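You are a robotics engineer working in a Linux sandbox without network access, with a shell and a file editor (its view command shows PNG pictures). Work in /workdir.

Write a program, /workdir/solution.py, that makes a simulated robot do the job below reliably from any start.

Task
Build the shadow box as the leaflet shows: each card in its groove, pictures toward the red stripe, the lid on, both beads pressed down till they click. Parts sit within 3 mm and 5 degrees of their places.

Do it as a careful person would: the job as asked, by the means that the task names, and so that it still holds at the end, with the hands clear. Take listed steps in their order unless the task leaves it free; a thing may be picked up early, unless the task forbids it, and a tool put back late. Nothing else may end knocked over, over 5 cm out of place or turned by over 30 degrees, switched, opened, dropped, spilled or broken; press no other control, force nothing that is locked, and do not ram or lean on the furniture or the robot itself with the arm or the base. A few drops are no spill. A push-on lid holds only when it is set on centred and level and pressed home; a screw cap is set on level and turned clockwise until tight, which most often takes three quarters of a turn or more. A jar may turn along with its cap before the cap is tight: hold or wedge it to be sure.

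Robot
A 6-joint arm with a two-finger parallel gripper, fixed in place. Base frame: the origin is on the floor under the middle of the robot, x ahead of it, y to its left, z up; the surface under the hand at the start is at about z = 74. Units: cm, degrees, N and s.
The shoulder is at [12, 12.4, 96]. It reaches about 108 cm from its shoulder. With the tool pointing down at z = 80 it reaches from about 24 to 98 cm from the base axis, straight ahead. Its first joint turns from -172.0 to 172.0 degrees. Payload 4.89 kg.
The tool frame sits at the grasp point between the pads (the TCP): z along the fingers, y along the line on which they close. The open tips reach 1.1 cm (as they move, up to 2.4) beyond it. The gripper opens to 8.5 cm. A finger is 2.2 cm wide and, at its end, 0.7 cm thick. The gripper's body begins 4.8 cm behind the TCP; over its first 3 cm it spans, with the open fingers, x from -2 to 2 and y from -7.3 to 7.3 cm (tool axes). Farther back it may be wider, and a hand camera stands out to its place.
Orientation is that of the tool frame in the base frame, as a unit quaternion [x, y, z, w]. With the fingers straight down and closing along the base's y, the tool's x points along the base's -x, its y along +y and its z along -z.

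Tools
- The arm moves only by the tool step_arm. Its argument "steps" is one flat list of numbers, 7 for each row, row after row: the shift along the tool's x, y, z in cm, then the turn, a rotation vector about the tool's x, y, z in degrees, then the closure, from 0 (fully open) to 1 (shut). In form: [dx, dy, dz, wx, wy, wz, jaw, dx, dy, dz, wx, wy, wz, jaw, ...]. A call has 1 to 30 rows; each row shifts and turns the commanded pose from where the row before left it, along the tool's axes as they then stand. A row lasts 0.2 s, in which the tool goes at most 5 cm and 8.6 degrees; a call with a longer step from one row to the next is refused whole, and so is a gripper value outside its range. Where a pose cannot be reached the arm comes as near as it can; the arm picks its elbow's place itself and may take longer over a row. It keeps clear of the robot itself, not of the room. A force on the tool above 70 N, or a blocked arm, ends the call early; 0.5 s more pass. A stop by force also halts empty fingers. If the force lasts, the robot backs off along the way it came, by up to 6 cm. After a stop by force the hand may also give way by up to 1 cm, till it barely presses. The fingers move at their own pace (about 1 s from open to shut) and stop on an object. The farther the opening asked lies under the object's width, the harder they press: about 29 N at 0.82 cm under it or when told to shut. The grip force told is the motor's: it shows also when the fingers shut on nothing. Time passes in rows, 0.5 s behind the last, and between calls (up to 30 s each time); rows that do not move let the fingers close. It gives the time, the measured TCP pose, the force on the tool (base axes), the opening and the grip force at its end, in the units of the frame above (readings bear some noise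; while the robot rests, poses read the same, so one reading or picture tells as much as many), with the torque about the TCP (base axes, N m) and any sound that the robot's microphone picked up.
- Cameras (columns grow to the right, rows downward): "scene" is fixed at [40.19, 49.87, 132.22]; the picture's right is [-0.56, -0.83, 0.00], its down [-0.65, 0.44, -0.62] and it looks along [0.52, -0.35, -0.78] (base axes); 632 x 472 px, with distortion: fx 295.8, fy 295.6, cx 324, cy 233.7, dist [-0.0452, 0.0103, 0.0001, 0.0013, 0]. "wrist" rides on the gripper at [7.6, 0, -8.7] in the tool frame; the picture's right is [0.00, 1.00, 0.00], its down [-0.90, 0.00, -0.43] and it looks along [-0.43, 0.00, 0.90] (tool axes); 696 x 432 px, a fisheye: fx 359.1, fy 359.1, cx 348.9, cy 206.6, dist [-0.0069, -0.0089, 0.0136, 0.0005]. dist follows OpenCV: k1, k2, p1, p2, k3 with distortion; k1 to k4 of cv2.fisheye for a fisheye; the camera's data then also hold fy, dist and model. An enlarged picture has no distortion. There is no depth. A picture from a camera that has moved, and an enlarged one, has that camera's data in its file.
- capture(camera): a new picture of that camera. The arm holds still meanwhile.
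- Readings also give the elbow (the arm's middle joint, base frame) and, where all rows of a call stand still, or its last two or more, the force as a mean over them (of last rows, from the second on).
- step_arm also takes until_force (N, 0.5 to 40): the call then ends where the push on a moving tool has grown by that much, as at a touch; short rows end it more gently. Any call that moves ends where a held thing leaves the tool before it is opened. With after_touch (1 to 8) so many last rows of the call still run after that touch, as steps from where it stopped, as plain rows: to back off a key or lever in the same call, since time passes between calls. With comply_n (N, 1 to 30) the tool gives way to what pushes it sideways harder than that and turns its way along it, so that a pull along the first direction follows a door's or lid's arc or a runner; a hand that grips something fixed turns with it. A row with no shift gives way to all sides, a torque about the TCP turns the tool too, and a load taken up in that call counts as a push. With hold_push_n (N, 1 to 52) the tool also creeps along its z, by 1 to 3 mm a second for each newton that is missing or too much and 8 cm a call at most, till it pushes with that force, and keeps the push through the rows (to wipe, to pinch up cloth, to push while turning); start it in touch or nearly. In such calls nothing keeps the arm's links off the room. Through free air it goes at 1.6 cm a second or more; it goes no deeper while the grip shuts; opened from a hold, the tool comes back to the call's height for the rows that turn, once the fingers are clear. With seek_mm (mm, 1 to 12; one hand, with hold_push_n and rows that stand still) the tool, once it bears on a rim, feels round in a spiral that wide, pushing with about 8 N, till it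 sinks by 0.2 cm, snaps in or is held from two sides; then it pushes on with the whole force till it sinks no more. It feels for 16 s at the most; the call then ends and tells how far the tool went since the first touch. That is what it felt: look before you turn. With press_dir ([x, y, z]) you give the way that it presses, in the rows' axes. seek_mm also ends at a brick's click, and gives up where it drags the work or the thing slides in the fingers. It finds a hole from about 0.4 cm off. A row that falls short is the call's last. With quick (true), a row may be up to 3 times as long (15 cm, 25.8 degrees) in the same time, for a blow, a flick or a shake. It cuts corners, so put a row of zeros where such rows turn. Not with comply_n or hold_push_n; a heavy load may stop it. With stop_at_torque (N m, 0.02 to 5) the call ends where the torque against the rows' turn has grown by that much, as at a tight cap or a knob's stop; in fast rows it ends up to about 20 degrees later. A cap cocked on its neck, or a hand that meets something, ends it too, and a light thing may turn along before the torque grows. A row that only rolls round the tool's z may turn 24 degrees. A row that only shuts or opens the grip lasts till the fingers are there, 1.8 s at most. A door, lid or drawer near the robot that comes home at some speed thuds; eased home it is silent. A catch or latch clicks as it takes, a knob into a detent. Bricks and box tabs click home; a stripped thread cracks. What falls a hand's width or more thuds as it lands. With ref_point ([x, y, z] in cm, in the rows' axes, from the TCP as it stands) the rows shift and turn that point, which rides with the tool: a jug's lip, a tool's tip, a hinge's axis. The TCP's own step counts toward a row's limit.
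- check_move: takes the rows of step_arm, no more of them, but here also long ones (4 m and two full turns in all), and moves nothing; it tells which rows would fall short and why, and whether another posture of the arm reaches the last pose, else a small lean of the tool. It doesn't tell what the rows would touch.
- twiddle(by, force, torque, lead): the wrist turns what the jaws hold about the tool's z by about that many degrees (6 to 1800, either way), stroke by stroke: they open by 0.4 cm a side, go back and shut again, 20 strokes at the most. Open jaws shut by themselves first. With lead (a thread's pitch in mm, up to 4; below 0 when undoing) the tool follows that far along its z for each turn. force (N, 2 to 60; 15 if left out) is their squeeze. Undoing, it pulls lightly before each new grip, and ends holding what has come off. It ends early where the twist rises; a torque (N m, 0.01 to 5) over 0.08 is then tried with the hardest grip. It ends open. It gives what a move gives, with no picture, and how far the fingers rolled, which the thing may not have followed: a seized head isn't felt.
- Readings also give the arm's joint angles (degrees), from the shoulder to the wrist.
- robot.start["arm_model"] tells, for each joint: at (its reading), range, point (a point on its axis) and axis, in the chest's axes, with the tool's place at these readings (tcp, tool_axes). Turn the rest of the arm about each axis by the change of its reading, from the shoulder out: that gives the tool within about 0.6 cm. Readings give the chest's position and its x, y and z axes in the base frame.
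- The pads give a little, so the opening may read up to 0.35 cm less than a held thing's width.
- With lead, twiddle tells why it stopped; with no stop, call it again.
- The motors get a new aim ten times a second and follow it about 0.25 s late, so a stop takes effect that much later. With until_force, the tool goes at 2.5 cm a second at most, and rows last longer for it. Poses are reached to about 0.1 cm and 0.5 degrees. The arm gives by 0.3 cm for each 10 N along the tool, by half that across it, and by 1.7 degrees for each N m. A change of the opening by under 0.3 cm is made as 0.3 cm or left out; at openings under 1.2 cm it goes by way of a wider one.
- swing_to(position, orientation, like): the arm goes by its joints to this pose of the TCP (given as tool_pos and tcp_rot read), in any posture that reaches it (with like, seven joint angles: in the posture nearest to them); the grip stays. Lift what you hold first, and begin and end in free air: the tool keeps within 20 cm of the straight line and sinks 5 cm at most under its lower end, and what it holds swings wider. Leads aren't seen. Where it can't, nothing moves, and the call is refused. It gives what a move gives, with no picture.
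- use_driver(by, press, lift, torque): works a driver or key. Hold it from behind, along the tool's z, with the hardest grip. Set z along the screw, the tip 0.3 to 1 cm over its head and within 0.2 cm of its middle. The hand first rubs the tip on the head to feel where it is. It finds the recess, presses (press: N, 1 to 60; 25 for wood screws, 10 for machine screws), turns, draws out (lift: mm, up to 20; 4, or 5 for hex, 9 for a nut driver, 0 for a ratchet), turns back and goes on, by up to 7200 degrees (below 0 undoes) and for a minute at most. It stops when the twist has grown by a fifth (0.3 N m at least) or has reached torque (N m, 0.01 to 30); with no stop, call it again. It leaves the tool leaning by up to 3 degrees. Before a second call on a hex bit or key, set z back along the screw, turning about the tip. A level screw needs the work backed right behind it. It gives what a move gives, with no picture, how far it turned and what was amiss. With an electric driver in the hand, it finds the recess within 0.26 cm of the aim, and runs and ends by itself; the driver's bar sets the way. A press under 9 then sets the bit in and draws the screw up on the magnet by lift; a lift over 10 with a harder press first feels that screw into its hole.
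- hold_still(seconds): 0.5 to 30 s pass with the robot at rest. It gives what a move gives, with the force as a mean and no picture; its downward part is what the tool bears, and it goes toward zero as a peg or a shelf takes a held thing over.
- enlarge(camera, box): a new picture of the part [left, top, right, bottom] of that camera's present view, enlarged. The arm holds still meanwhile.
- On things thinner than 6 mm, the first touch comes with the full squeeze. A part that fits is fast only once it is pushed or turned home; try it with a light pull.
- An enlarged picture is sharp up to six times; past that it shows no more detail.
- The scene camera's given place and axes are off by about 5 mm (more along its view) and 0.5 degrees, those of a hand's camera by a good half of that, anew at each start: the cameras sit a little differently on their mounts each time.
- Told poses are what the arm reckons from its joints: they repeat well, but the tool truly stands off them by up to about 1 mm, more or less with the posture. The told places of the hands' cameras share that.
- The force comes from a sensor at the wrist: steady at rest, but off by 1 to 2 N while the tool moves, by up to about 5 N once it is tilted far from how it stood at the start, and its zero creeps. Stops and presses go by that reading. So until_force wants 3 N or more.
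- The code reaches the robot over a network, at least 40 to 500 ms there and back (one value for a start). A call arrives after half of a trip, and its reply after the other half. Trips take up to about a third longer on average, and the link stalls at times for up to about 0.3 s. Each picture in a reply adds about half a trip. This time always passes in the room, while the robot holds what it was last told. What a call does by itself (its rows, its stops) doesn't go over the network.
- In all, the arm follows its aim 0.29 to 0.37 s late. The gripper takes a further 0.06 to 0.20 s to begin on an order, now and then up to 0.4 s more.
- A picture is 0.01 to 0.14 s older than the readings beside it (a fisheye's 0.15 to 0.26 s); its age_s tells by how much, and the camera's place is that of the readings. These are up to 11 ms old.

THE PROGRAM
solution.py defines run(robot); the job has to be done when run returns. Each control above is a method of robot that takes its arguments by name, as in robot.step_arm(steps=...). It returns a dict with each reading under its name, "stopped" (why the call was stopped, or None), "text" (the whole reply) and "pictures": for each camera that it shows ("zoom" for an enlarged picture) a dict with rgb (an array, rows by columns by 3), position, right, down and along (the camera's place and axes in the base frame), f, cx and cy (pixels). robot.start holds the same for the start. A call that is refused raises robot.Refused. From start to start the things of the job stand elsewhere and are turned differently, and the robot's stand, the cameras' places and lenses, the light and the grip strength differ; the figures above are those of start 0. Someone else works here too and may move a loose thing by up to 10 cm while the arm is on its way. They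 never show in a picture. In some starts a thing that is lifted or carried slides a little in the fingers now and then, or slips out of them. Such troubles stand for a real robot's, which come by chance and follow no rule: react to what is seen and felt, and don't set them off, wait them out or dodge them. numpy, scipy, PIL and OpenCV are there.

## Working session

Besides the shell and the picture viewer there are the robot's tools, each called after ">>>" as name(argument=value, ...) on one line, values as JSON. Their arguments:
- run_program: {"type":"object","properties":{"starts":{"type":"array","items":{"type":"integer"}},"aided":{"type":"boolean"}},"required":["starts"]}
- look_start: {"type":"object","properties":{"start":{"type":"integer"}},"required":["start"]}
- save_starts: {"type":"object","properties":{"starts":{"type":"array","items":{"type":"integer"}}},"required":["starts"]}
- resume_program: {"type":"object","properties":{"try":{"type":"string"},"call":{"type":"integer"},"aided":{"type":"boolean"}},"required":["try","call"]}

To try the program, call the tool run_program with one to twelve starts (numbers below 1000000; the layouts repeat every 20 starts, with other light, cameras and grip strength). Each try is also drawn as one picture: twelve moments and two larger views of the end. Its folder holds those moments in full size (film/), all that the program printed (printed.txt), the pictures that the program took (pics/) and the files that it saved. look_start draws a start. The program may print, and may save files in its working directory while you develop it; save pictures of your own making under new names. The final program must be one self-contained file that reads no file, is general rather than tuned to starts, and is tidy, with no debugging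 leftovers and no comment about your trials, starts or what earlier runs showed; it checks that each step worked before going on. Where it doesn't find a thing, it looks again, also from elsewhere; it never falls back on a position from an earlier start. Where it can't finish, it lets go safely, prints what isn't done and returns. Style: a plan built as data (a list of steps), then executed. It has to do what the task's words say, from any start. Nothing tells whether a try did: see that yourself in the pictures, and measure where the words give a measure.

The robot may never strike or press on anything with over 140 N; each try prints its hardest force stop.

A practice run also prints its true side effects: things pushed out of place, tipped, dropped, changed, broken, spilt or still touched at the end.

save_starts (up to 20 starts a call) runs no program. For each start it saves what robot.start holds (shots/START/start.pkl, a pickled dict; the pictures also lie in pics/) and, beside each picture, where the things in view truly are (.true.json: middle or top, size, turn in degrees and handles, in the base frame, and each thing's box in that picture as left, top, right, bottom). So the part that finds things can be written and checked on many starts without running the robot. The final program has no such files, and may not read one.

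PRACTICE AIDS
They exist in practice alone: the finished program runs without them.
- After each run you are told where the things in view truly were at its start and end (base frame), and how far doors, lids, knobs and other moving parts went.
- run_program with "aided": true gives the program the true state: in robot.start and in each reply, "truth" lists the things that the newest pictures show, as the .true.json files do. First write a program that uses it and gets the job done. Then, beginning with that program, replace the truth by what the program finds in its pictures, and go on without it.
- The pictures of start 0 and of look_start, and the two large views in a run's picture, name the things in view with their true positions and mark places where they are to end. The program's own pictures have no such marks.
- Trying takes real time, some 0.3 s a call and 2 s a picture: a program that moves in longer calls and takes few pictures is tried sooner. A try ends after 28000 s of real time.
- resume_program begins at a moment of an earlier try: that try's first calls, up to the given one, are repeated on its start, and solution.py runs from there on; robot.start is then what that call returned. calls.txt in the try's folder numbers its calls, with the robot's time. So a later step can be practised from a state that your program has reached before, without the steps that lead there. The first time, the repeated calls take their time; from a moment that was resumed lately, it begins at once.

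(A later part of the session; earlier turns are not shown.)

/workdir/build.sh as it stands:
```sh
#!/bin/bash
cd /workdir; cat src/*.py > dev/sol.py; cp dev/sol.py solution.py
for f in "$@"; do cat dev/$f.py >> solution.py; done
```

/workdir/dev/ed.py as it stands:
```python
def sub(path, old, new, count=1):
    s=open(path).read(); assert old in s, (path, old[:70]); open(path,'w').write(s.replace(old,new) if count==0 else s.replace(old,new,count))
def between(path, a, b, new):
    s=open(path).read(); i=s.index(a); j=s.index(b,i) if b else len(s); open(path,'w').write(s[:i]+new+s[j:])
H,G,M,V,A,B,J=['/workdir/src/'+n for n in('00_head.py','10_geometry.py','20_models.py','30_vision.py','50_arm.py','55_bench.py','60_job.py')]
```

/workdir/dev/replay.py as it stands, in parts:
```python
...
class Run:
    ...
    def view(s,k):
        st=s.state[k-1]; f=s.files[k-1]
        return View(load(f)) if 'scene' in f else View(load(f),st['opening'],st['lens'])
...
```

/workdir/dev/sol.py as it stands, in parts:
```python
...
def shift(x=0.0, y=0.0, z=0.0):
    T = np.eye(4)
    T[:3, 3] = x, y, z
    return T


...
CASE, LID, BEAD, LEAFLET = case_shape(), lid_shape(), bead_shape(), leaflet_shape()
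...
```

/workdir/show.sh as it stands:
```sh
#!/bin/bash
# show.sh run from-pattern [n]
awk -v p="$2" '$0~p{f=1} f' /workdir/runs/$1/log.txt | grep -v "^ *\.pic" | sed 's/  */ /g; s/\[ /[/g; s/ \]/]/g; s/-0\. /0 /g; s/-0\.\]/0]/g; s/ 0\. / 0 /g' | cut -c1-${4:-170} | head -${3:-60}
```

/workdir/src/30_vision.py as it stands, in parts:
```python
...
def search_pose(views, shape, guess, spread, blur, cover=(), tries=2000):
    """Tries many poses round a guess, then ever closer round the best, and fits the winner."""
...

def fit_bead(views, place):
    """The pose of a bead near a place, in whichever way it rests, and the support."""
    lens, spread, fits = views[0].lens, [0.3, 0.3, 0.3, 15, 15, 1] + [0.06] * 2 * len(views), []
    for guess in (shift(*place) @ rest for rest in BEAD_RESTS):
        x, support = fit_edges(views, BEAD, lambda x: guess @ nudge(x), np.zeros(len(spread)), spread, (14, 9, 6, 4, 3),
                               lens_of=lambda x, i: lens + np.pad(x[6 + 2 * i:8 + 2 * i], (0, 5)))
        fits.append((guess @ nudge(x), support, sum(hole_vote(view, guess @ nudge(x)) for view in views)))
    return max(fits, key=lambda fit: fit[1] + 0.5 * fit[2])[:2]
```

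```bash
cd /workdir && ./show.sh 015_start1 "survey" 230 150
```

```text
>survey [call 0 t=0.0]
 ~find_board (<[61.49 38.21 75.05] r[0. 0 -0.1]>, 0.90)
 ~find_board (<[-1.72 -0.87 0.] r[0. 0 0.1]>, 0.69)
 ~fit_pose BARE_BOARD (<[-1.62 -0.52 -0.4] r[0 0 0.1]>, 0.86) d [-1.62 -0.52 -0.4 0 0 0.08]
 ~fit_pose BARE_BOARD (<[-1.63 -0.52 -0.4] r[0. 0 0.1]>, 0.86) d [0.09 0.35 -0.4 0 0 0.01]
 ~find_leaflet (<[32.44 3.09 -1.05] r[0. 0 2.7]>, 0.53)
 ~fit_pose CASE (<[-0.03 0.04 0] r[0 0 -0.3]>, 0.56) d [-0.03 0.04 0 0 0 -0.34]
 =truth shadow box l [27.93 6.93 12.66] -87.00 0
 ~calibrate ([0.12 0.14 -0.16 0.02 -0.13 0.17 -0.27], <[0.05 0.29 0.37] r[0 0 -0.2]>, 0.67) 6s
 ~fit_pose BOARD_WITH_STANDS (<[-0.14 -0.09 0] r[0 0 0]>, 0.65) d [-0.14 -0.09 0 0 0 0]
 ~search_pose CARD (<[11.63 29.04 4.87] r[0.1 -90.4 -0.1]>, 0.83) d [-0.13 0.04 -0.13 0.03 -0.39 -0.12] 3s
 ~search_pose CARD (<[2.59 21.03 4.95] r[-0.2 -90.5 0.1]>, 0.76) d [-0.05 0.03 -0.09 -0.04 -0.46 0.2] 4s
 ~search_pose CARD (<[-6.44 18.02 4.98] r[0.3 -90.1 -0.1]>, 0.67) d [-0.02 0.02 -0.06 0.14 -0.13 -0.2] 4s
 ~find_plate LID (None, 0.00) 10s
 <spot_lid False None 10s
 ~fit_pose BOARD_WITH_STANDS (<[0.17 0.07 0] r[0. 0 0]>, 0.66) d [0.17 0.07 0 0 0. -0.03]
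 ~search_pose CARD (<[11.61 -17.99 4.84] r[0.1 -90.3 0.]>, 0.72) d [-0.16 0.01 -0.11 0.11 -0.3 -0.07] 4s
 ~search_pose CARD (<[2.55 -18. 4.93] r[0.1 -90. 0]>, 0.71) d [-0.07 0 -0.05 0.08 -0.03 -0.1] 3s
 ~search_pose CARD (<[-6.49 -18.01 5.01] r[0.1 -89.6 0]>, 0.70) d [0.01 -0.01 -0.01 0.06 0.41 -0.12] 3s
 ~find_plate LID (<[3.12 -37.61 0.03] r[-0.3 -0.4 -93.8]>, 0.85) 13s
 <spot_lid True <[3.12 -37.61 0.03] r[-0.3 -0.4 -93.8]> 13s
>insert_card yellow sunset card 0 [call 41 t=84.7]
 <choose_grasp (G[5.33 -0.9 0.]z[-0.93 0.37 0]x[-0.37 -0.93 0.], <[4.72 0.02 6.6] r[0. -90. 0.]>)
 >take yellow sunset card [call 41 t=84.7]
 ~fit_pose CARD (<[11.37 28.96 4.88] r[0.1 -89.9 -0.1]>, 0.88) d [0.01 -0.02 0.07 -0.06 0.5 0.02]
 =truth yellow sunse [5.65 0.15 18.49] -90.00 0 in tool [0.96 -0.07 5.06]
 ~fit_pose CASE (<[-0.07 0.07 0.] r[0 0 0.1]>, 0.72) d [-0.04 0.06 0 0 0 0.05]
 ~held d(tool) [-0.14 0.02 -0.14 -0.09 0.2 0.2] <[5.56 0.17 18.38] r[-0.2 -89.7 -0.1]>
 #65 stopped in row 11 touch [0.6 0.7 0.5] w 0.20 <[4.7 0.12 6.65] r[0.2 -90.2 0.2]>
 =truth yellow sunse [4.85 0.14 6.69] -90.00 0
 ~fit_pose CARD (<[4.75 0.08 6.62] r[0.1 -89.9 0.1]>, 0.69) d [0.02 0 -0.07 0.05 0.06 0.]
<insert_card True 30s
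>insert_card purple hill card 1 [call 69 t=150.8]
 <choose_grasp (G[5.43 0.58 0.]z[-0.97 -0.24 0]x[-0.24 0.97 0], <[2.78 0.07 6.6] r[0.1 -90. 0.1]>)
 >take purple hill card [call 69 t=150.8]
 ~fit_pose CARD (<[11.55 -17.97 4.87] r[0. -89.8 -0.1]>, 0.93) d [0.03 0.02 0.05 -0.19 0.48 -0.02]
 =truth purple hill [3.75 0.14 18.39] -90.00 0 in tool [0.82 0.04 5.26]
 ~fit_pose CASE (<[-0.01 0.02 0.] r[0 0 0.]>, 0.64) d [0.06 -0.05 0 0 0 -0.07]
 ~held d(tool) [0.01 0.03 -0.14 -0.19 0.09 0.18] <[3.75 0.13 18.41] r[0.2 -90.2 -0.2]>
 #93 stopped in row 10 touch [-1.1 0.4 0.4] w 0.20 <[2.9 0.08 6.66] r[-0.2 -90.2 0.]>
 =truth purple hill [2.95 0.13 6.69] -90.00 0
 ~fit_pose CARD (<[2.86 0.02 6.62] r[0 -90. 0]>, 0.88) d [0.02 0 -0.02 -0.04 -0.01 0]
<insert_card True 23s
>insert_card red town card 2 [call 97 t=198.8]
 <choose_grasp (G[5.43 -0.58 0]z[-0.97 0.24 0.]x[-0.24 -0.97 0.], <[0.94 0.02 6.6] r[0. -90. 0.]>)
 >take red town card [call 97 t=198.8]
 ~fit_pose CARD (<[2.38 21. 4.95] r[-0.2 -89.9 0.2]>, 0.79) d [0. 0.04 0.02 0.05 0.6 0.03]
 =truth red town car [1.86 -0.07 18.49] -90.00 0 in tool [0.69 -0.06 5.24]
 ~fit_pose CASE (<[-0.05 0.05 0.] r[0 0 0.]>, 0.70) d [-0.04 0.03 0 0 0 0.02]
 ~held d(tool) [-0.05 0.02 -0.12 -0.03 0.24 0.16] <[1.77 -0.01 18.45] r[-0.4 -89.7 0.4]>
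 #121 stopped in row 10 touch [1.3 0.6 0.7] w 0.20 <[0.88 0.01 6.65] r[-0.1 -90.6 0.]>
 =truth red town car [0.96 0.02 6.69] -90.00 0
 ~fit_pose CARD (<[0.92 0.05 6.62] r[0. -90. 0.]>, 0.79) d [0.02 0 -0.02 0.02 0.03 0.]
<insert_card True 26s
>insert_card green tree card 3 [call 125 t=248.0]
 <choose_grasp (G[5.43 0.58 0.]z[-0.97 -0.24 0]x[-0.24 0.97 0], <[-1. 0.05 6.6] r[0. -90. 0.]>)
 >take green tree card [call 125 t=248.0]
 ~fit_pose CARD (<[2.58 -18. 4.94] r[0.1 -90. 0]>, 0.93) d [0.01 0 -0.02 -0.03 0.04 0.03]
 =truth green tree c [-0.05 0.12 18.49] -90.00 0 in tool [0.93 0.06 5.18]
 ~fit_pose CASE (<[-0.05 -0.03 0.] r[0 0 -0.1]>, 0.66) d [-0.01 -0.07 0 0 0 -0.14]
 ~held d(tool) [0.12 0.02 -0.14 -0.09 0.05 0.04] <[-0.1 0.08 18.43] r[-0.1 -90.1 0.]>
 #147 stopped in row 10 touch [-0.8 0.2 -0.2] w 0.20 <[-1.02 -0.03 6.68] r[-0.1 -90.1 0.]>
 =truth green tree c [-0.94 -0.08 6.69] -90.00 0
 ~fit_pose CARD (<[-1.01 -0.02 6.62] r[-0.1 -90. -0.1]>, 0.89) d [0.02 0 0.01 -0.03 0.01 0]
<insert_card True 24s
>insert_card blue river card 4 [call 151 t=295.5]
 <choose_grasp (G[5.43 0.58 0.]z[-0.97 -0.24 0]x[-0.24 0.97 0], <[-2.9 -0.02 6.6] r[-0.1 -90. -0.1]>)
 >take blue river card [call 151 t=295.5]
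 ~fit_pose CARD (<[-6.58 17.98 4.99] r[0.2 -90. -0.1]>, 0.78) d [0.01 0.04 -0.04 -0.12 0.17 0.01]
 =truth blue river c [-1.85 0.21 18.39] -90.00 0 in tool [0.89 0.08 5.3]
 ~fit_pose CASE (<[-0.06 -0.03 0.] r[0 0 -0.1]>, 0.57) d [-0.01 0 0 0 0 -0.03]
 ~held d(tool) [0.26 0.03 -0.35 -0.21 0.59 0.1] <[-1.89 0.45 18.61] r[0.4 -90.3 -0.6]>
 #172 stopped in row 8: touch [-0.6 0.3 0.1] w 0.20 <[-2.92 0.06 16.88] r[-0.4 -90. 0.3]>
 #173 stopped in row 4: touch [-0.1 0.4 0.2] w 0.20 <[-2.94 0.06 16.87] r[-0.4 -90. 0.3]>
 =truth blue river c [-1.94 -0.29 18.09] -90.00 1 in tool [0.82 0.01 5.23]
 ~fit_pose CASE (<[-0.03 -0.06 0.] r[0 0 -0.1]>, 0.59) d [0.03 -0.03 0 0 0 0.01]
 ~held d(tool) [-0.21 0 0.29 0.15 -1.21 0.05] <[-1.9 -0.31 18.01] r[-0.9 -90. 0.7]>
 #186 stopped in row 10 touch [-0.5 -1. 0.5] w 0.20 <[-2.82 0.1 6.67] r[-0.2 -90. -0.1]>
 =truth blue river c [-2.85 0.11 6.69] -90.00 0
 ~fit_pose CARD (<[-2.86 -0.05 6.61] r[-0.2 -89.9 -0.2]>, 0.87) d [0.01 0 -0.02 -0.07 0.1 0.]
<insert_card True 32s
>insert_card cream arch card 5 [call 190 t=353.6]
 <choose_grasp (G[5.43 0.58 0.]z[-0.97 -0.24 0]x[-0.24 0.97 0], <[-4.78 -0.04 6.6] r[-0.1 -90. -0.1]>)
 >take cream arch card [call 190 t=353.6]
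 ~fit_pose CARD (<[-6.44 -18.02 5.03] r[0.1 -89.9 -0.1]>, 0.91) d [0.02 0 -0.05 -0.05 -0.33 0.01]
 =truth cream arch c [-3.74 0 18.39] -90.00 0 in tool [0.81 0.04 5.29]
 ~fit_pose CASE (<[-0.08 0.02 0.] r[0 0 -0.4]>, 0.59) d [-0.05 0.08 0 0 0 -0.31]
 ~held d(tool) [-0.05 0.03 -0.03 -0.11 -0.34 0.15] <[-3.73 -0.05 18.36] r[-0.4 -90.4 0.2]>
 #213 stopped in row 11 touch [-0.1 0.1 -0.2] w 0.20 <[-4.79 0.18 6.69] r[-0.7 -89.9 -0.4]>
 =truth cream arch c [-4.85 0.2 6.69] -91.00 0
 ~fit_pose CARD (<[-4.87 0.06 6.61] r[-0.4 -90. -0.4]>, 0.84) d [0.01 0 0.04 -0.07 0.03 0.]
<insert_card True 24s
>put_lid_on lid [call 217 t=398.5]
 <choose_grasp (G[0 0 3.4]z[0. 0 -1.]x[0. 1. 0.], <[-0.08 0.02 11.8] r[0 0 -0.4]>)
 >take lid [call 217 t=398.5]
 ~search_pose LID (<[3.24 -37.51 0.03] r[-0.2 0 -93.8]>, 0.84) d [-0.1 0.11 0 -0.22 0.28 -0.01]
 =truth slotted lid [14.96 -0.01 17.89] -90.00 0 in tool [0.15 0.05 1.86]
 ~fit_pose CASE (<[-0.14 0.13 0.] r[0 0 -0.6]>, 0.54) d [-0.06 0.11 0 0 0 -0.15]
 =truth slotted lid [-0.15 0.32 16.49] -91.00 0 in tool [0.17 -0.01 1.85]
 ~search_pose LID (<[-0.16 0.28 14.85] r[0 0.1 -0.9]>, 0.87) d [-0.02 0.06 -0.09 -0.12 0.21 -0.19]
 #239 stopped in row 23 touch [-0.3 0.3 0.5] w 2.15 <[-0.11 0.13 11.76] r[0 0.1 -0.9]>
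 =truth slotted lid [-0.05 0.12 13.39] -91.00 0 in tool [0.1 0.08 4.87]
 ~search_pose LID (<[-0.11 0.11 11.78] r[-0.1 0.2 -0.9]>, 0.92) d [0. -0.02 0.02 -0.11 0.11 0.04]
<put_lid_on True 21s
>press_bead_on first bead 1 [call 243 t=443.9]
 ~fit_bead (<[11.01 12.28 0.99] r[1.2 -0.1 0.3]>, 0.65) 4s
 <spot_bead True <[11.01 12.28 0.99] r[0 0 0.3]> 11s
 <choose_grasp (G[0.39 0 1.83]z[-0.21 0 -0.98]x[0.98 0 -0.21], <[-0.07 7.43 13.4] r[0. 0 179.4]>) 7s
 >take first bead [call 253 t=463.6]
 ~search_pose BEAD (<[10.9 12.28 0.87] r[-1.9 1.5 -1.5]>, 0.79) d [-0.12 0 -0.11 -1.86 1.55 -1.74]
 =truth red end bead [-0.08 7.42 16.59] -96.00 1 in tool [-0.01 0.06 1.69]
 ~fit_pose CLOSED_CASE (<[-0.13 0.14 0] r[0 0 -0.8]>, 0.65) d [0.01 0 0 0 0. -0.21]
 ~search_pose BEAD (<[-0.03 7.41 16.45] r[2.1 -0.9 177.6]>, 0.90) d [-0.02 0.01 0.05 -0.63 -1.54 -2.04]
 #276 heard: snap [0.7 -0.6 12.8] w 1.95 <[0.02 7.39 13.34] r[-0.7 -0.4 179.]>
 =truth red end bead [0.02 7.42 13.49] -95.00 0 in tool [-0.22 0.12 4.34]
 ~search_pose BEAD (<[0.13 7.4 13.17] r[-1.3 -2.4 0.3]>, 0.87) d [0.16 -0.04 -0.23 -1.28 -2.36 1.1]
<press_bead_on True 45s
>press_bead_on second bead -1 [call 281 t=525.1]
 ~fit_bead (<[-11.18 12.49 -0.1] r[126.6 2.5 -125.8]>, 0.77) 4s
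 <spot_bead True <[-11.18 12.49 -0.1] r[126.6 2.5 -125.8]> 12s
 >turn_bead_up second bead [call 291 t=543.9]
 <choose_grasp (G[-1.74 0 0.99]z[0.87 0 -0.49]x[0.49 0 0.87], <[7. 17. 1.21] r[-24. 9.9 133.5]>)
 >take second bead [call 291 t=543.9]
 ~search_pose BEAD (<[-10.86 12.55 -0.28] r[125.7 4.4 -121.6]>, 0.74) d [0.18 -0.04 -0.32 -3.35 1.5 1.52]
 >set_down [call 303 t=570.1]
 #309 stopped in row 19 touch [0.6 -0.2 -0.3] w 1.95 <[7.11 17. 1.26] r[-23.9 10.1 133.4]>
<press_bead_on False 30s
>press_bead_on second bead -1 [call 311 t=587.5]
 =truth red end bead [7.48 16.66 1.09] -99.00 0
 ~fit_bead (<[7.45 16.64 0.96] r[0.4 -0.7 0.4]>, 0.75) 4s
 <spot_bead True <[7.45 16.64 0.96] r[0 0 0.3]> 13s
 <choose_grasp (G[0. 0 1.7]z[0. 0 -1.]x[1. 0 0.], <[-0.23 -7.16 13.4] r[0. 0 179.2]>)
 >take second bead [call 321 t=606.7]
 ~search_pose BEAD (<[7.11 16.66 0.54] r[-0.7 0.7 1.]>, 0.86) d [-0.34 0.02 -0.41 -0.72 0.69 0.74]
 =truth red end bead [-0.31 -7.08 16.69] 79.00 1 in tool [0.07 0.04 1.45]
 ~fit_pose CLOSED_CASE (<[-0.09 0.11 0] r[0 0 -0.8]>, 0.56) d [0.03 -0.03 0 0 0 0.02]
 ~search_pose BEAD (<[-0.31 -7.08 16.56] r[-2.3 -1.1 178.8]>, 0.70) d [0.05 0.01 0.11 -1.09 1.22 -0.18]
 #345 stopped in row 12 touch [-0.7 0.7 -0.4] w 1.91 <[-0.23 -7.2 14.38] r[-0.1 -0.3 179.4]>
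 #346 stopped in row 3: touch [-0.8 0.4 0.] w 1.91 <[-0.21 -7.15 14.38] r[-0.1 -0.3 179.4]>
 =truth red end bead [-0.11 -7.18 16.39] 79.00 3 in tool [0.04 0.06 1.51]
 ~fit_pose CLOSED_CASE (<[-0.09 0.12 0] r[0 0 -0.8]>, 0.55) d [0.01 0.01 0 0 0 -0.02]
 =truth red end bead [0.02 7.42 13.49] -95.00 0
 ~search_pose BEAD (<[-0.24 -7.17 16.52] r[-1.9 1.2 180.]>, 0.78) d [0.13 -0.02 0.22 0.6 1.39 0.58]
 #357 stopped in row 19 touch [-0.4 0.6 1.9] w 1.91 <[-0.16 -7.15 13.75] r[-0.3 -0.4 179.]>
 #359 heard: snap [-0.8 -1.7 12.1] w 1.91 <[-0.18 -7.17 13.57] r[-0.7 -0.4 179.2]>
 =truth red end bead [-0.11 -7.18 13.49] 77.00 0 in tool [0.06 -0.01 4.29]
 ~search_pose BEAD (<[-0.15 -7.18 13.4] r[-0.2 -0.8 -1.]>, 0.89) d [0.03 0 0 -0.15 -0.85 -0.25]
<press_bead_on True 52s
```

View /workdir/runs/015_start1/film.png

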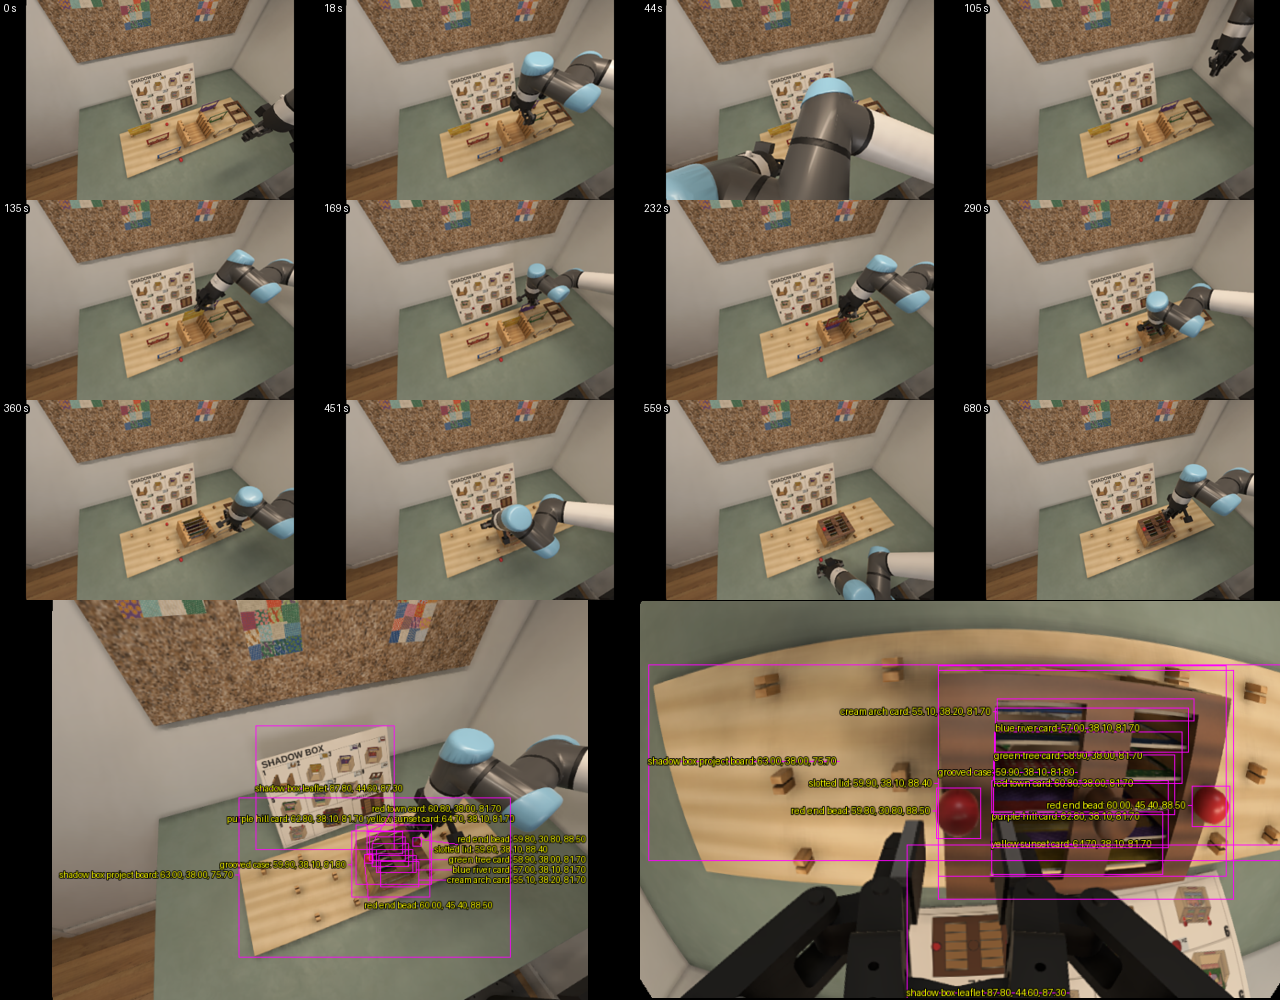

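```bash
cd /workdir && ./show.sh 015_start4 "press_bead_on first" 130 150; echo ======; grep -c TROUBLE runs/015_start*/log.txt
```

```text
>press_bead_on first bead 1 [call 266 t=481.0]
 ~fit_bead (<[8.22 29.34 1.] r[0 -0.7 -0.1]>, 0.73) 5s
 <spot_bead True <[8.22 29.34 1.] r[0. 0 -0.1]> 12s
 <choose_grasp (G[0. 0 1.7]z[0. 0 -1.]x[1. 0 0.], <[0.09 7.41 13.4] r[0 0 -179.9]>)
 >take first bead [call 276 t=501.6]
 ~search_pose BEAD (<[8. 29.35 0.71] r[-0.3 1.8 2.4]>, 0.84) d [-0.21 0.01 -0.3 -0.34 1.85 2.51]
 =truth red end bead [-0.13 7.53 16.62] -72.00 2 in tool [0.23 0.1 1.61]
 ~fit_pose CLOSED_CASE (<[0.13 0.19 0] r[0. 0 0.1]>, 0.66) d [0.03 0.07 0 0 0 0.02]
 ~search_pose BEAD (<[0.26 7.47 16.23] r[-3.7 -1.9 -178.9]>, 0.58) d [-0.13 0 -0.3 0.84 -2.35 0.77]
 #298 stopped in row 16 touch [0.4 0.2 0.7] w 1.89 <[0.14 7.45 14.01] r[0.5 -0.1 -179.9]>
 #299 stopped in row 4: touch [-0.1 -0.2 0.2] w 1.89 <[0.19 7.44 13.99] r[0.5 -0.1 -179.9]>
 =truth red end bead [-0.03 7.53 13.52] -76.00 0 in tool [0.03 0.14 4.02]
 ~search_pose BEAD (<[0.2 7.46 13.38] r[-1.1 -3. 0.3]>, 0.81) d [0.08 -0.03 -0.02 -1.08 -3. 0.15]
<press_bead_on False 47s
>press_bead_on first bead 1 [call 312 t=562.9]
 #315 stopped in row 22 touch [-0.2 0.1 1.4] w 0.00
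 #318 heard: snap [-3. -0.5 14.8] w 0.00
 ~search_pose BEAD (<[0.16 7.45 13.32] r[-0.8 0.1 1.]>, 0.91) d [0.04 -0.04 -0.08 -0.8 0.12 0.89]
<press_bead_on True 10s
>press_bead_on second bead -1 [call 323 t=581.9]
 ~fit_bead (<[18.06 32.32 -0.05] r[1.1 149.1 -3.4]>, 0.77) 5s
 <spot_bead True <[18.06 32.32 -0.05] r[1.1 149.1 -3.4]> 12s
 >turn_bead_up second bead [call 333 t=600.3]
 <choose_grasp (G[-1.03 -0.08 -1.71]z[0.51 0.04 0.86]x[-0.85 -0.06 0.51], <[7. 35. 1.01] r[-4. 109. -3.]>) 6s
 >take second bead [call 333 t=600.3]
 ~search_pose BEAD (<[17.99 32.29 -0.1] r[1. 151.3 -4.1]>, 0.88) d [0.08 -0.03 0.01 0.42 2.19 -0.21]
 >set_down [call 345 t=633.6]
 #351 stopped in row 19 touch [-2. 0 0.8] w 1.92 <[6.91 34.99 1.08] r[-4.2 109. -3.1]>
<press_bead_on False 36s
>press_bead_on second bead -1 [call 353 t=648.9]
 =truth red end bead [6.71 34.83 0.92] -75.00 105
 ~fit_bead (<[6.77 34.88 0.96] r[-1.5 105. 1.4]>, 0.85) 6s
 <spot_bead True <[6.77 34.88 0.96] r[-1.5 105. 1.4]> 15s
 >turn_bead_up second bead [call 363 t=670.3]
 <choose_grasp (G[-2. 0.01 0]z[1. 0 0.]x[0 0 1.], <[7. 35. 1.25] r[0.1 50. 0.1]>) 10s
 >take second bead [call 363 t=670.3]
 ~search_pose BEAD (<[6.5 34.85 0.73] r[-1.6 105.3 3.5]>, 0.96) d [0.29 -0.03 -0.21 -1.45 0.34 1.04]
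 >set_down [call 376 t=708.2]
 #382 stopped in row 19 touch [-2.3 -0.4 1.2] w 1.92 <[6.86 35.03 1.34] r[0. 49.9 -0.1]>
<press_bead_on False 41s
>press_bead_on second bead -1 [call 384 t=722.9]
 =truth red end bead [7.51 35.43 0.92] -101.00 90
 ~fit_bead (<[7.67 35.47 0.93] r[8.4 90.9 -8.4]>, 0.81) 5s
 <spot_bead True <[7.67 35.47 0.93] r[8.4 90.9 -8.4]> 13s
 >turn_bead_up second bead [call 394 t=743.7]
 <choose_grasp (G[-1.94 0 0.48]z[0.97 0 -0.24]x[0.24 0 0.97], <[7. 35. 1.28] r[0 36.2 -0.2]>) 8s
 >take second bead [call 394 t=743.7]
 ~search_pose BEAD (<[7.35 35.49 0.72] r[8.6 90.3 -9.2]>, 0.90) d [0.21 -0.04 -0.3 0.68 -0.66 -0.32]
 >set_down [call 404 t=777.9]
 #410 stopped in row 19 touch [-1.5 -0.2 0.9] w 1.96 <[6.98 34.99 1.27] r[0.1 36.4 0.1]>
<press_bead_on False 39s
>press_bead_on second bead -1 [call 412 t=792.1]
 =truth red end bead [6.01 35.03 1.02] -168.00 0
 =truth red end bead [-0.03 7.43 13.42] -76.00 0
 ~fit_bead (<[6.11 35. 0.97] r[0.1 -0.6 0]>, 0.84) 4s
 <spot_bead True <[6.11 35. 0.97] r[0. 0 -0.1]> 13s
 <choose_grasp (G[0. 0 1.7]z[0. 0 -1.]x[1. 0 0.], <[0.15 -7.11 13.4] r[0 0 -179.9]>)
 >take second bead [call 422 t=813.4]
 ~search_pose BEAD (<[5.92 35. 0.73] r[-0.9 2. 1.2]>, 0.86) d [-0.18 -0.01 -0.24 -0.9 2. 1.31]
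 =truth red end bead [-0.15 -7.07 16.62] 10.00 2 in tool [0.22 0.05 1.66]
 ~fit_pose CLOSED_CASE (<[0.1 0.12 0] r[0 0 0.1]>, 0.66) d [-0.04 -0.07 0 0 0 -0.01]
 ~search_pose BEAD (<[0.28 -7.13 16.16] r[-2.1 1.8 178.9]>, 0.80) d [-0.16 0.02 -0.43 0.68 0.99 -1.11]
 #446 stopped in row 17 touch [-0.2 -0.3 1.3] w 1.92 <[0.01 -7.15 13.96] r[-0.1 0.4 -179.8]>
 #447 stopped in row 5: touch [-0.1 -0.2 1.1] w 1.92 <[0.01 -7.15 13.96] r[-0.1 0.4 -179.8]>
 =truth red end bead [-1.75 -7.46 13.32] -88.00 90 in tool [1.58 -0.27 4.2]
 ~search_pose BEAD (<[-0.04 -7.35 12.04] r[2.5 0.2 -0.4]>, 0.19) d [-0.15 -0.17 -1.35 2.52 0.24 -0.54]
<press_bead_on False 46s
>press_bead_on second bead -1 [call 460 t=880.9]
 ~fit_bead (<[-1.57 -7.5 13.35] r[124.3 2.5 -128.]>, 0.91) 2s
 <spot_bead True <[-1.57 -7.5 13.35] r[124.3 2.5 -128.]> 9s
 >turn_bead_up second bead [call 470 t=899.0]
 <choose_grasp (G[-1.7 0 1.05]z[0.85 0 -0.53]x[0.53 0 0.85], <[7. -26. 1.2] r[0 18.3 -0.2]>)
 >take second bead [call 470 t=899.0]
 ~search_pose BEAD (<[-1.4 -7.48 13.25] r[-126.9 -3.7 126.9]>, 0.94) d [0.09 -0.01 -0.17 0.9 1.73 -1.94]
 >set_down [call 482 t=922.4]
 #483 heard: thud;stopped in row 20: the held thing left the tool; the commanded pose is now the measured one [-1.2 0.4 0.8] w 0.00 <[4.24 -20.99 10.]
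 !!TROUBLE it slipped out of the fingers [call 483] line 866
>press_bead_on second bead -1 [call 484 t=928.6]
 =truth red end bead [4.04 -20.67 1.02] -118.00 0
 =truth red end bead [-0.03 7.43 13.42] -75.00 0
 ~fit_bead (<[4.16 -20.74 1.] r[-0.3 -1.6 -0.1]>, 0.83) 4s
 <spot_bead True <[4.16 -20.74 1.] r[0. 0 -0.1]> 12s
 <choose_grasp (G[0 0 1.7]z[0. 0 -1.]x[0.87 0.5 0.], <[0.11 -7.18 13.4] r[0. 0 150.1]>)
 >take second bead [call 494 t=949.5]
 ~search_pose BEAD (<[4.07 -20.78 0.84] r[-0.3 -0.6 -0.5]>, 0.89) d [-0.09 -0.04 -0.16 -0.34 -0.59 -0.45]
 =truth red end bead [-0.05 -7.17 16.42] 32.00 1 in tool [0.13 0.04 1.59]
 ~fit_pose CLOSED_CASE (<[0.12 0.11 0] r[0 0 0.2]>, 0.65) d [0.02 -0.01 0 0 0 0.06]
 ~search_pose BEAD (<[0.22 -7.2 16.17] r[1.2 1.2 151.4]>, 0.80) d [-0.08 -0.04 -0.14 1.11 -0.89 1.38]
 #517 stopped in row 15 touch [0.1 0 0.7] w 1.92 <[0.09 -7.25 14.12] r[0.1 0.1 150.3]>
 #518 stopped in row 6: touch [0.1 0.5 1.] w 1.92 <[0.09 -7.25 14.12] r[0.1 0.1 150.3]>
 =truth red end bead [-0.15 -7.07 16.62] 32.00 2 in tool [0.14 0.06 1.61]
 ~fit_pose CLOSED_CASE (<[0.11 0.12 0] r[0 0 0.2]>, 0.67) d [-0.01 0 0 0 0 -0.01]
 ~search_pose BEAD (<[0.14 -7.15 16.37] r[1. -1.9 152.6]>, 0.50) d [-0.02 0 -0.03 -1.23 -1.05 2.31]
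 #529 stopped in row 15 touch [0.2 -0.3 0.8] w 1.92 <[0.12 -7.22 14.08] r[0. 0.1 150.3]>
 #530 stopped in row 5: touch [0.5 0.2 1.] w 1.92 <[0.12 -7.22 14.08] r[0. 0.1 150.3]>
 =truth red end bead [0.05 -7.07 13.52] 33.00 0 in tool [-0.01 0.12 3.97]
 ~search_pose BEAD (<[0.25 -7.17 13.35] r[1.6 -2.8 0.9]>, 0.86) d [0.12 0.02 -0.05 1.56 -2.76 0.71]
<press_bead_on False 62s
>press_bead_on second bead -1 [call 543 t=1030.5]
 #546 stopped in row 23 touch [0. 0.4 0.7] w 0.00
 #549 heard: snap [-2. 0.6 13.7] w 0.00
 =truth red end bead [-0.03 7.43 13.42] -75.00 0
 ~search_pose BEAD (<[0.19 -7.14 13.35] r[0.7 -0.4 -1.2]>, 0.87) d [0.06 0.04 -0.05 0.69 -0.43 -1.36]
<press_bead_on True 12s
======
runs/015_start1/log.txt:0
runs/015_start13/log.txt:3
runs/015_start4/log.txt:1
```

```bash
cd /workdir && ./show.sh 015_start13 "press_bead_on first" 130 150
```

```text
>press_bead_on first bead 1 [call 232 t=434.1]
 ~fit_bead (<[-15.3 5.25 -0.13] r[-5.5 89.7 5.4]>, 0.80) 4s
 <spot_bead True <[-15.3 5.25 -0.13] r[-5.5 89.7 5.4]> 11s
 >turn_bead_up first bead [call 242 t=455.5]
 <choose_grasp (G[-2. 0 0.01]z[1. 0 0]x[0 0 -1.], <[7. 17. 1.25] r[39. 38.9 -84.2]>)
 >take first bead [call 242 t=455.5]
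 ~search_pose BEAD (<[-15.23 5.21 -0.24] r[-7.2 91.4 5.9]>, 0.90) d [0.11 -0.04 0.06 -1.3 1.75 -0.69]
 >set_down [call 254 t=482.1]
 #260 stopped in row 18 touch [1. 0.1 -0.5] w 1.92 <[6.93 17.03 1.3] r[39.3 38.5 -84.]>
<press_bead_on False 30s
>press_bead_on first bead 1 [call 262 t=501.6]
 =truth red end bead [6.38 16.28 1.03] 139.00 90
 ~fit_bead (<[6.31 16.37 0.97] r[66.5 71.8 -65.9]>, 0.76) 4s
 <spot_bead True <[6.31 16.37 0.97] r[66.5 71.8 -65.9]> 11s
 >turn_bead_up first bead [call 272 t=520.6]
 <choose_grasp (G[-2. 0 -0.02]z[1. 0 0.01]x[-0.01 0.87 0.5], <[7. 17. 0.99] r[12. 90. -12.1]>)
 >take first bead [call 272 t=520.6]
 ~search_pose BEAD (<[6.11 16.44 0.64] r[66.9 70.9 -67.2]>, 0.94) d [0.33 -0.19 -0.09 1.3 -0.62 -0.13]
 !!TROUBLE the fingers missed it [call 283] line 1127
>press_bead_on first bead 1 [call 283 t=545.1]
 =truth red end bead [5.95 16.14 1.03] 137.00 90
 =truth red end bead [-3.51 18.6 1.03] -71.00 0
 ~fit_bead (<[5.9 16.28 0.95] r[68.7 71.5 -67.1]>, 0.84) 5s
 <spot_bead True <[5.9 16.28 0.95] r[68.7 71.5 -67.1]> 12s
 >turn_bead_up first bead [call 294 t=569.8]
 <choose_grasp (G[-2. -0.01 -0.05]z[1. 0 0.03]x[-0.02 0.87 0.5], <[7. 17. 1.] r[12.1 90.9 -12.1]>)
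 >take first bead [call 294 t=569.8]
 ~search_pose BEAD (<[5.71 16.38 0.69] r[68.5 71.9 -68.4]>, 0.92) d [0.26 -0.18 -0.1 0.61 -0.19 -1.04]
 !!TROUBLE the fingers missed it [call 307] line 1127
>press_bead_on first bead 1 [call 307 t=596.1]
 ~fit_bead (<[5.77 16.19 0.95] r[69.6 70.9 -68.1]>, 0.83) 4s
 <spot_bead True <[5.77 16.19 0.95] r[69.6 70.9 -68.1]> 12s
 >turn_bead_up first bead [call 318 t=620.5]
 <choose_grasp (G[-2. -0.01 -0.05]z[1. 0 0.03]x[-0.02 0.87 0.5], <[7. 17. 1.] r[12.1 90.9 -12.1]>)
 >take first bead [call 318 t=620.5]
 ~search_pose BEAD (<[5.56 16.31 0.62] r[69.4 69. -67.6]>, 0.96) d [0.33 -0.21 -0.12 -0.02 -1.19 1.41]
 #328 stopped in row 7: touch [2.1 -1.6 -0.1] w 3.19
 !!TROUBLE the fingers met something [call 329] line 1122
>press_bead_on first bead 1 [call 329 t=641.7]
 ~fit_bead (<[5.77 16.2 0.96] r[70.1 70.6 -67.9]>, 0.82) 5s
 <spot_bead True <[5.77 16.2 0.96] r[70.1 70.6 -67.9]> 13s
 >turn_bead_up first bead [call 340 t=665.7]
 <choose_grasp (G[-2. 0.01 -0.06]z[1. 0 0.03]x[0. 1. 0.], <[7. 17. 1.] r[36.2 86.3 -34.9]>)
 >take first bead [call 340 t=665.7]
 ~search_pose BEAD (<[5.56 16.19 0.7] r[68.6 70. -68.9]>, 0.92) d [0.26 -0.21 0.02 -0.17 -1.52 -0.57]
 >set_down [call 352 t=690.9]
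 #359 stopped in row 20 touch [0.4 -0.6 0.5] w 2.08 <[7.01 16.97 0.88] r[36.3 86.4 -35.1]>
<press_bead_on False 37s
>press_bead_on first bead 1 [call 361 t=715.3]
 =truth red end bead [7.09 16.98 1.03] 179.00 90
 ~fit_bead (<[6.98 17.08 0.95] r[35.5 85.2 -35.3]>, 0.86) 6s
 <spot_bead True <[6.98 17.08 0.95] r[35.5 85.2 -35.3]> 13s
 >turn_bead_up first bead [call 371 t=735.8]
 <choose_grasp (G[-2. 0 -0.01]z[1. 0 0.01]x[-0.01 0 1.], <[7. 17. 1.25] r[39.5 39.3 -84.]>) 61s
 >take first bead [call 371 t=735.8]
 ~search_pose BEAD (<[6.83 17.21 0.68] r[34.8 86.1 -35.7]>, 0.94) d [0.27 -0.01 -0.2 -0.31 0.51 -0.98]
 >set_down [call 383 t=785.0]
 #386 stopped in row 19 touch [1.3 -0.2 -0.8] w 1.92 <[6.96 17.07 1.27] r[39.3 39.3 -84.4]>
<press_bead_on False 95s
>press_bead_on first bead 1 [call 388 t=797.1]
 =truth red end bead [7.3 16.2 1.03] 140.00 90
 ~fit_bead (<[7.28 16.35 0.95] r[65.9 70.7 -66.5]>, 0.79) 4s
 <spot_bead True <[7.28 16.35 0.95] r[65.9 70.7 -66.5]> 11s
 >turn_bead_up first bead [call 398 t=816.7]
 <choose_grasp (G[-2. 0 0.02]z[1. 0 -0.01]x[-0.01 0 -1.], <[7. 17. 1.25] r[38.8 38.5 -84.1]>)
 >take first bead [call 398 t=816.7]
 ~search_pose BEAD (<[7.26 16.18 0.81] r[67.5 72.1 -64.3]>, 0.82) d [0.15 -0.03 0.17 -0.64 2.29 0.86]
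 >set_down [call 410 t=845.8]
 #416 stopped in row 18 touch [1.6 0.5 -0.8] w 1.92 <[6.99 16.99 1.31] r[39.1 38.6 -84.1]>
<press_bead_on False 30s
>press_bead_on first bead 1 [call 418 t=860.3]
 =truth red end bead [6.66 16.13 0.93] 148.00 90
 =truth red end bead [-3.51 18.6 1.03] -71.00 0
 ~fit_bead (<[6.61 16.19 0.95] r[59.1 73.5 -60.6]>, 0.78) 4s
 <spot_bead True <[6.61 16.19 0.95] r[59.1 73.5 -60.6]> 11s
 >turn_bead_up first bead [call 428 t=879.7]
 <choose_grasp (G[-2. 0 0.05]z[1. 0 -0.03]x[-0.03 0 -1.], <[7. 17. 1.26] r[38.1 37.8 -84.3]>)
 >take first bead [call 428 t=879.7]
 ~search_pose BEAD (<[6.63 16.03 0.76] r[60.3 76. -58.4]>, 0.77) d [0.19 -0.02 0.15 -1.07 2.8 0.31]
 >set_down [call 440 t=909.3]
 #446 stopped in row 17 touch [1.6 -0.1 -0.8] w 1.96 <[6.98 16.98 1.4] r[38.4 37.7 -84.7]>
<press_bead_on False 32s
```

```bash
cd /workdir && PYTHONPATH=dev python - <<'E'
from ed import *
sub(V,'''def fit_bead(views, place):''','''def sight_bead(view, guess, known):
    """The pose of a bead near a guess, and the support. Of its place, the `known` axes give its distance."""
    pose, support = search_pose([view], BEAD, guess, [0.2, 0.2, 0.3, 0.01, 0.01, 0.01], 0.1)
    ray, gap = pose[:3, 3] - view.eye, (guess - pose)[:3, 3]
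    return shift(*ray * (ray[known] @ gap[known]) / (ray[known] @ ray[known])) @ pose, support


def fit_bead(views, place):''')
E
./build.sh dbg
cat > dev/t_bh.py <<'E'
from replay import *
import sys
for name in sys.argv[1:]:
    R=Run(name); last=None
    for k,st in enumerate(R.state,1):
        if st['held'] and 'bead' in st['held'][0]:
            v=R.view(k)
            if v.picture['f']<600: continue
            g=st['tool']@st['in_hand']
            if last is None or k-last[0]>2: ref=st['in_hand']
            g=st['tool']@ref; last=(k,)
            raw,s=search_pose([v],BEAD,g,[0.2,0.2,0.3,.01,.01,.01],0.1)
            p,s=sight_bead(v,g,[2]); T=inv(st['tool'])
            print(name,k,int(v.picture['f']),'raw',(T@raw)[:3,3]-ref[:3,3],'zfixed',(T@p)[:3,3]-ref[:3,3],round(s,2))
E
cd dev && python t_bh.py 015_start1 015_start4
```

```text
015_start1 50 682 raw [-0.16 -0.01  0.2 ] zfixed [-0.02 -0.01  0.  ] 0.9
015_start1 61 685 raw [ 0.01 -0.01 -0.04] zfixed [-0.02 -0.01  0.  ] 0.7
015_start1 63 679 raw [ 0.13  0.01 -0.28] zfixed [-0.07  0.01 -0.  ] 0.7
015_start4 56 685 raw [ 0.04 -0.01  0.04] zfixed [ 0.06 -0.01  0.  ] 0.86
015_start4 76 685 raw [-0.29 -0.03  0.64] zfixed [ 0.18 -0.03 -0.  ] 0.8
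015_start4 87 686 raw [-0.23 -0.01  0.37] zfixed [ 0.05 -0.01 -0.  ] 0.8
015_start4 89 695 raw [-0.34 -0.02  0.54] zfixed [ 0.06 -0.02 -0.  ] 0.72
```

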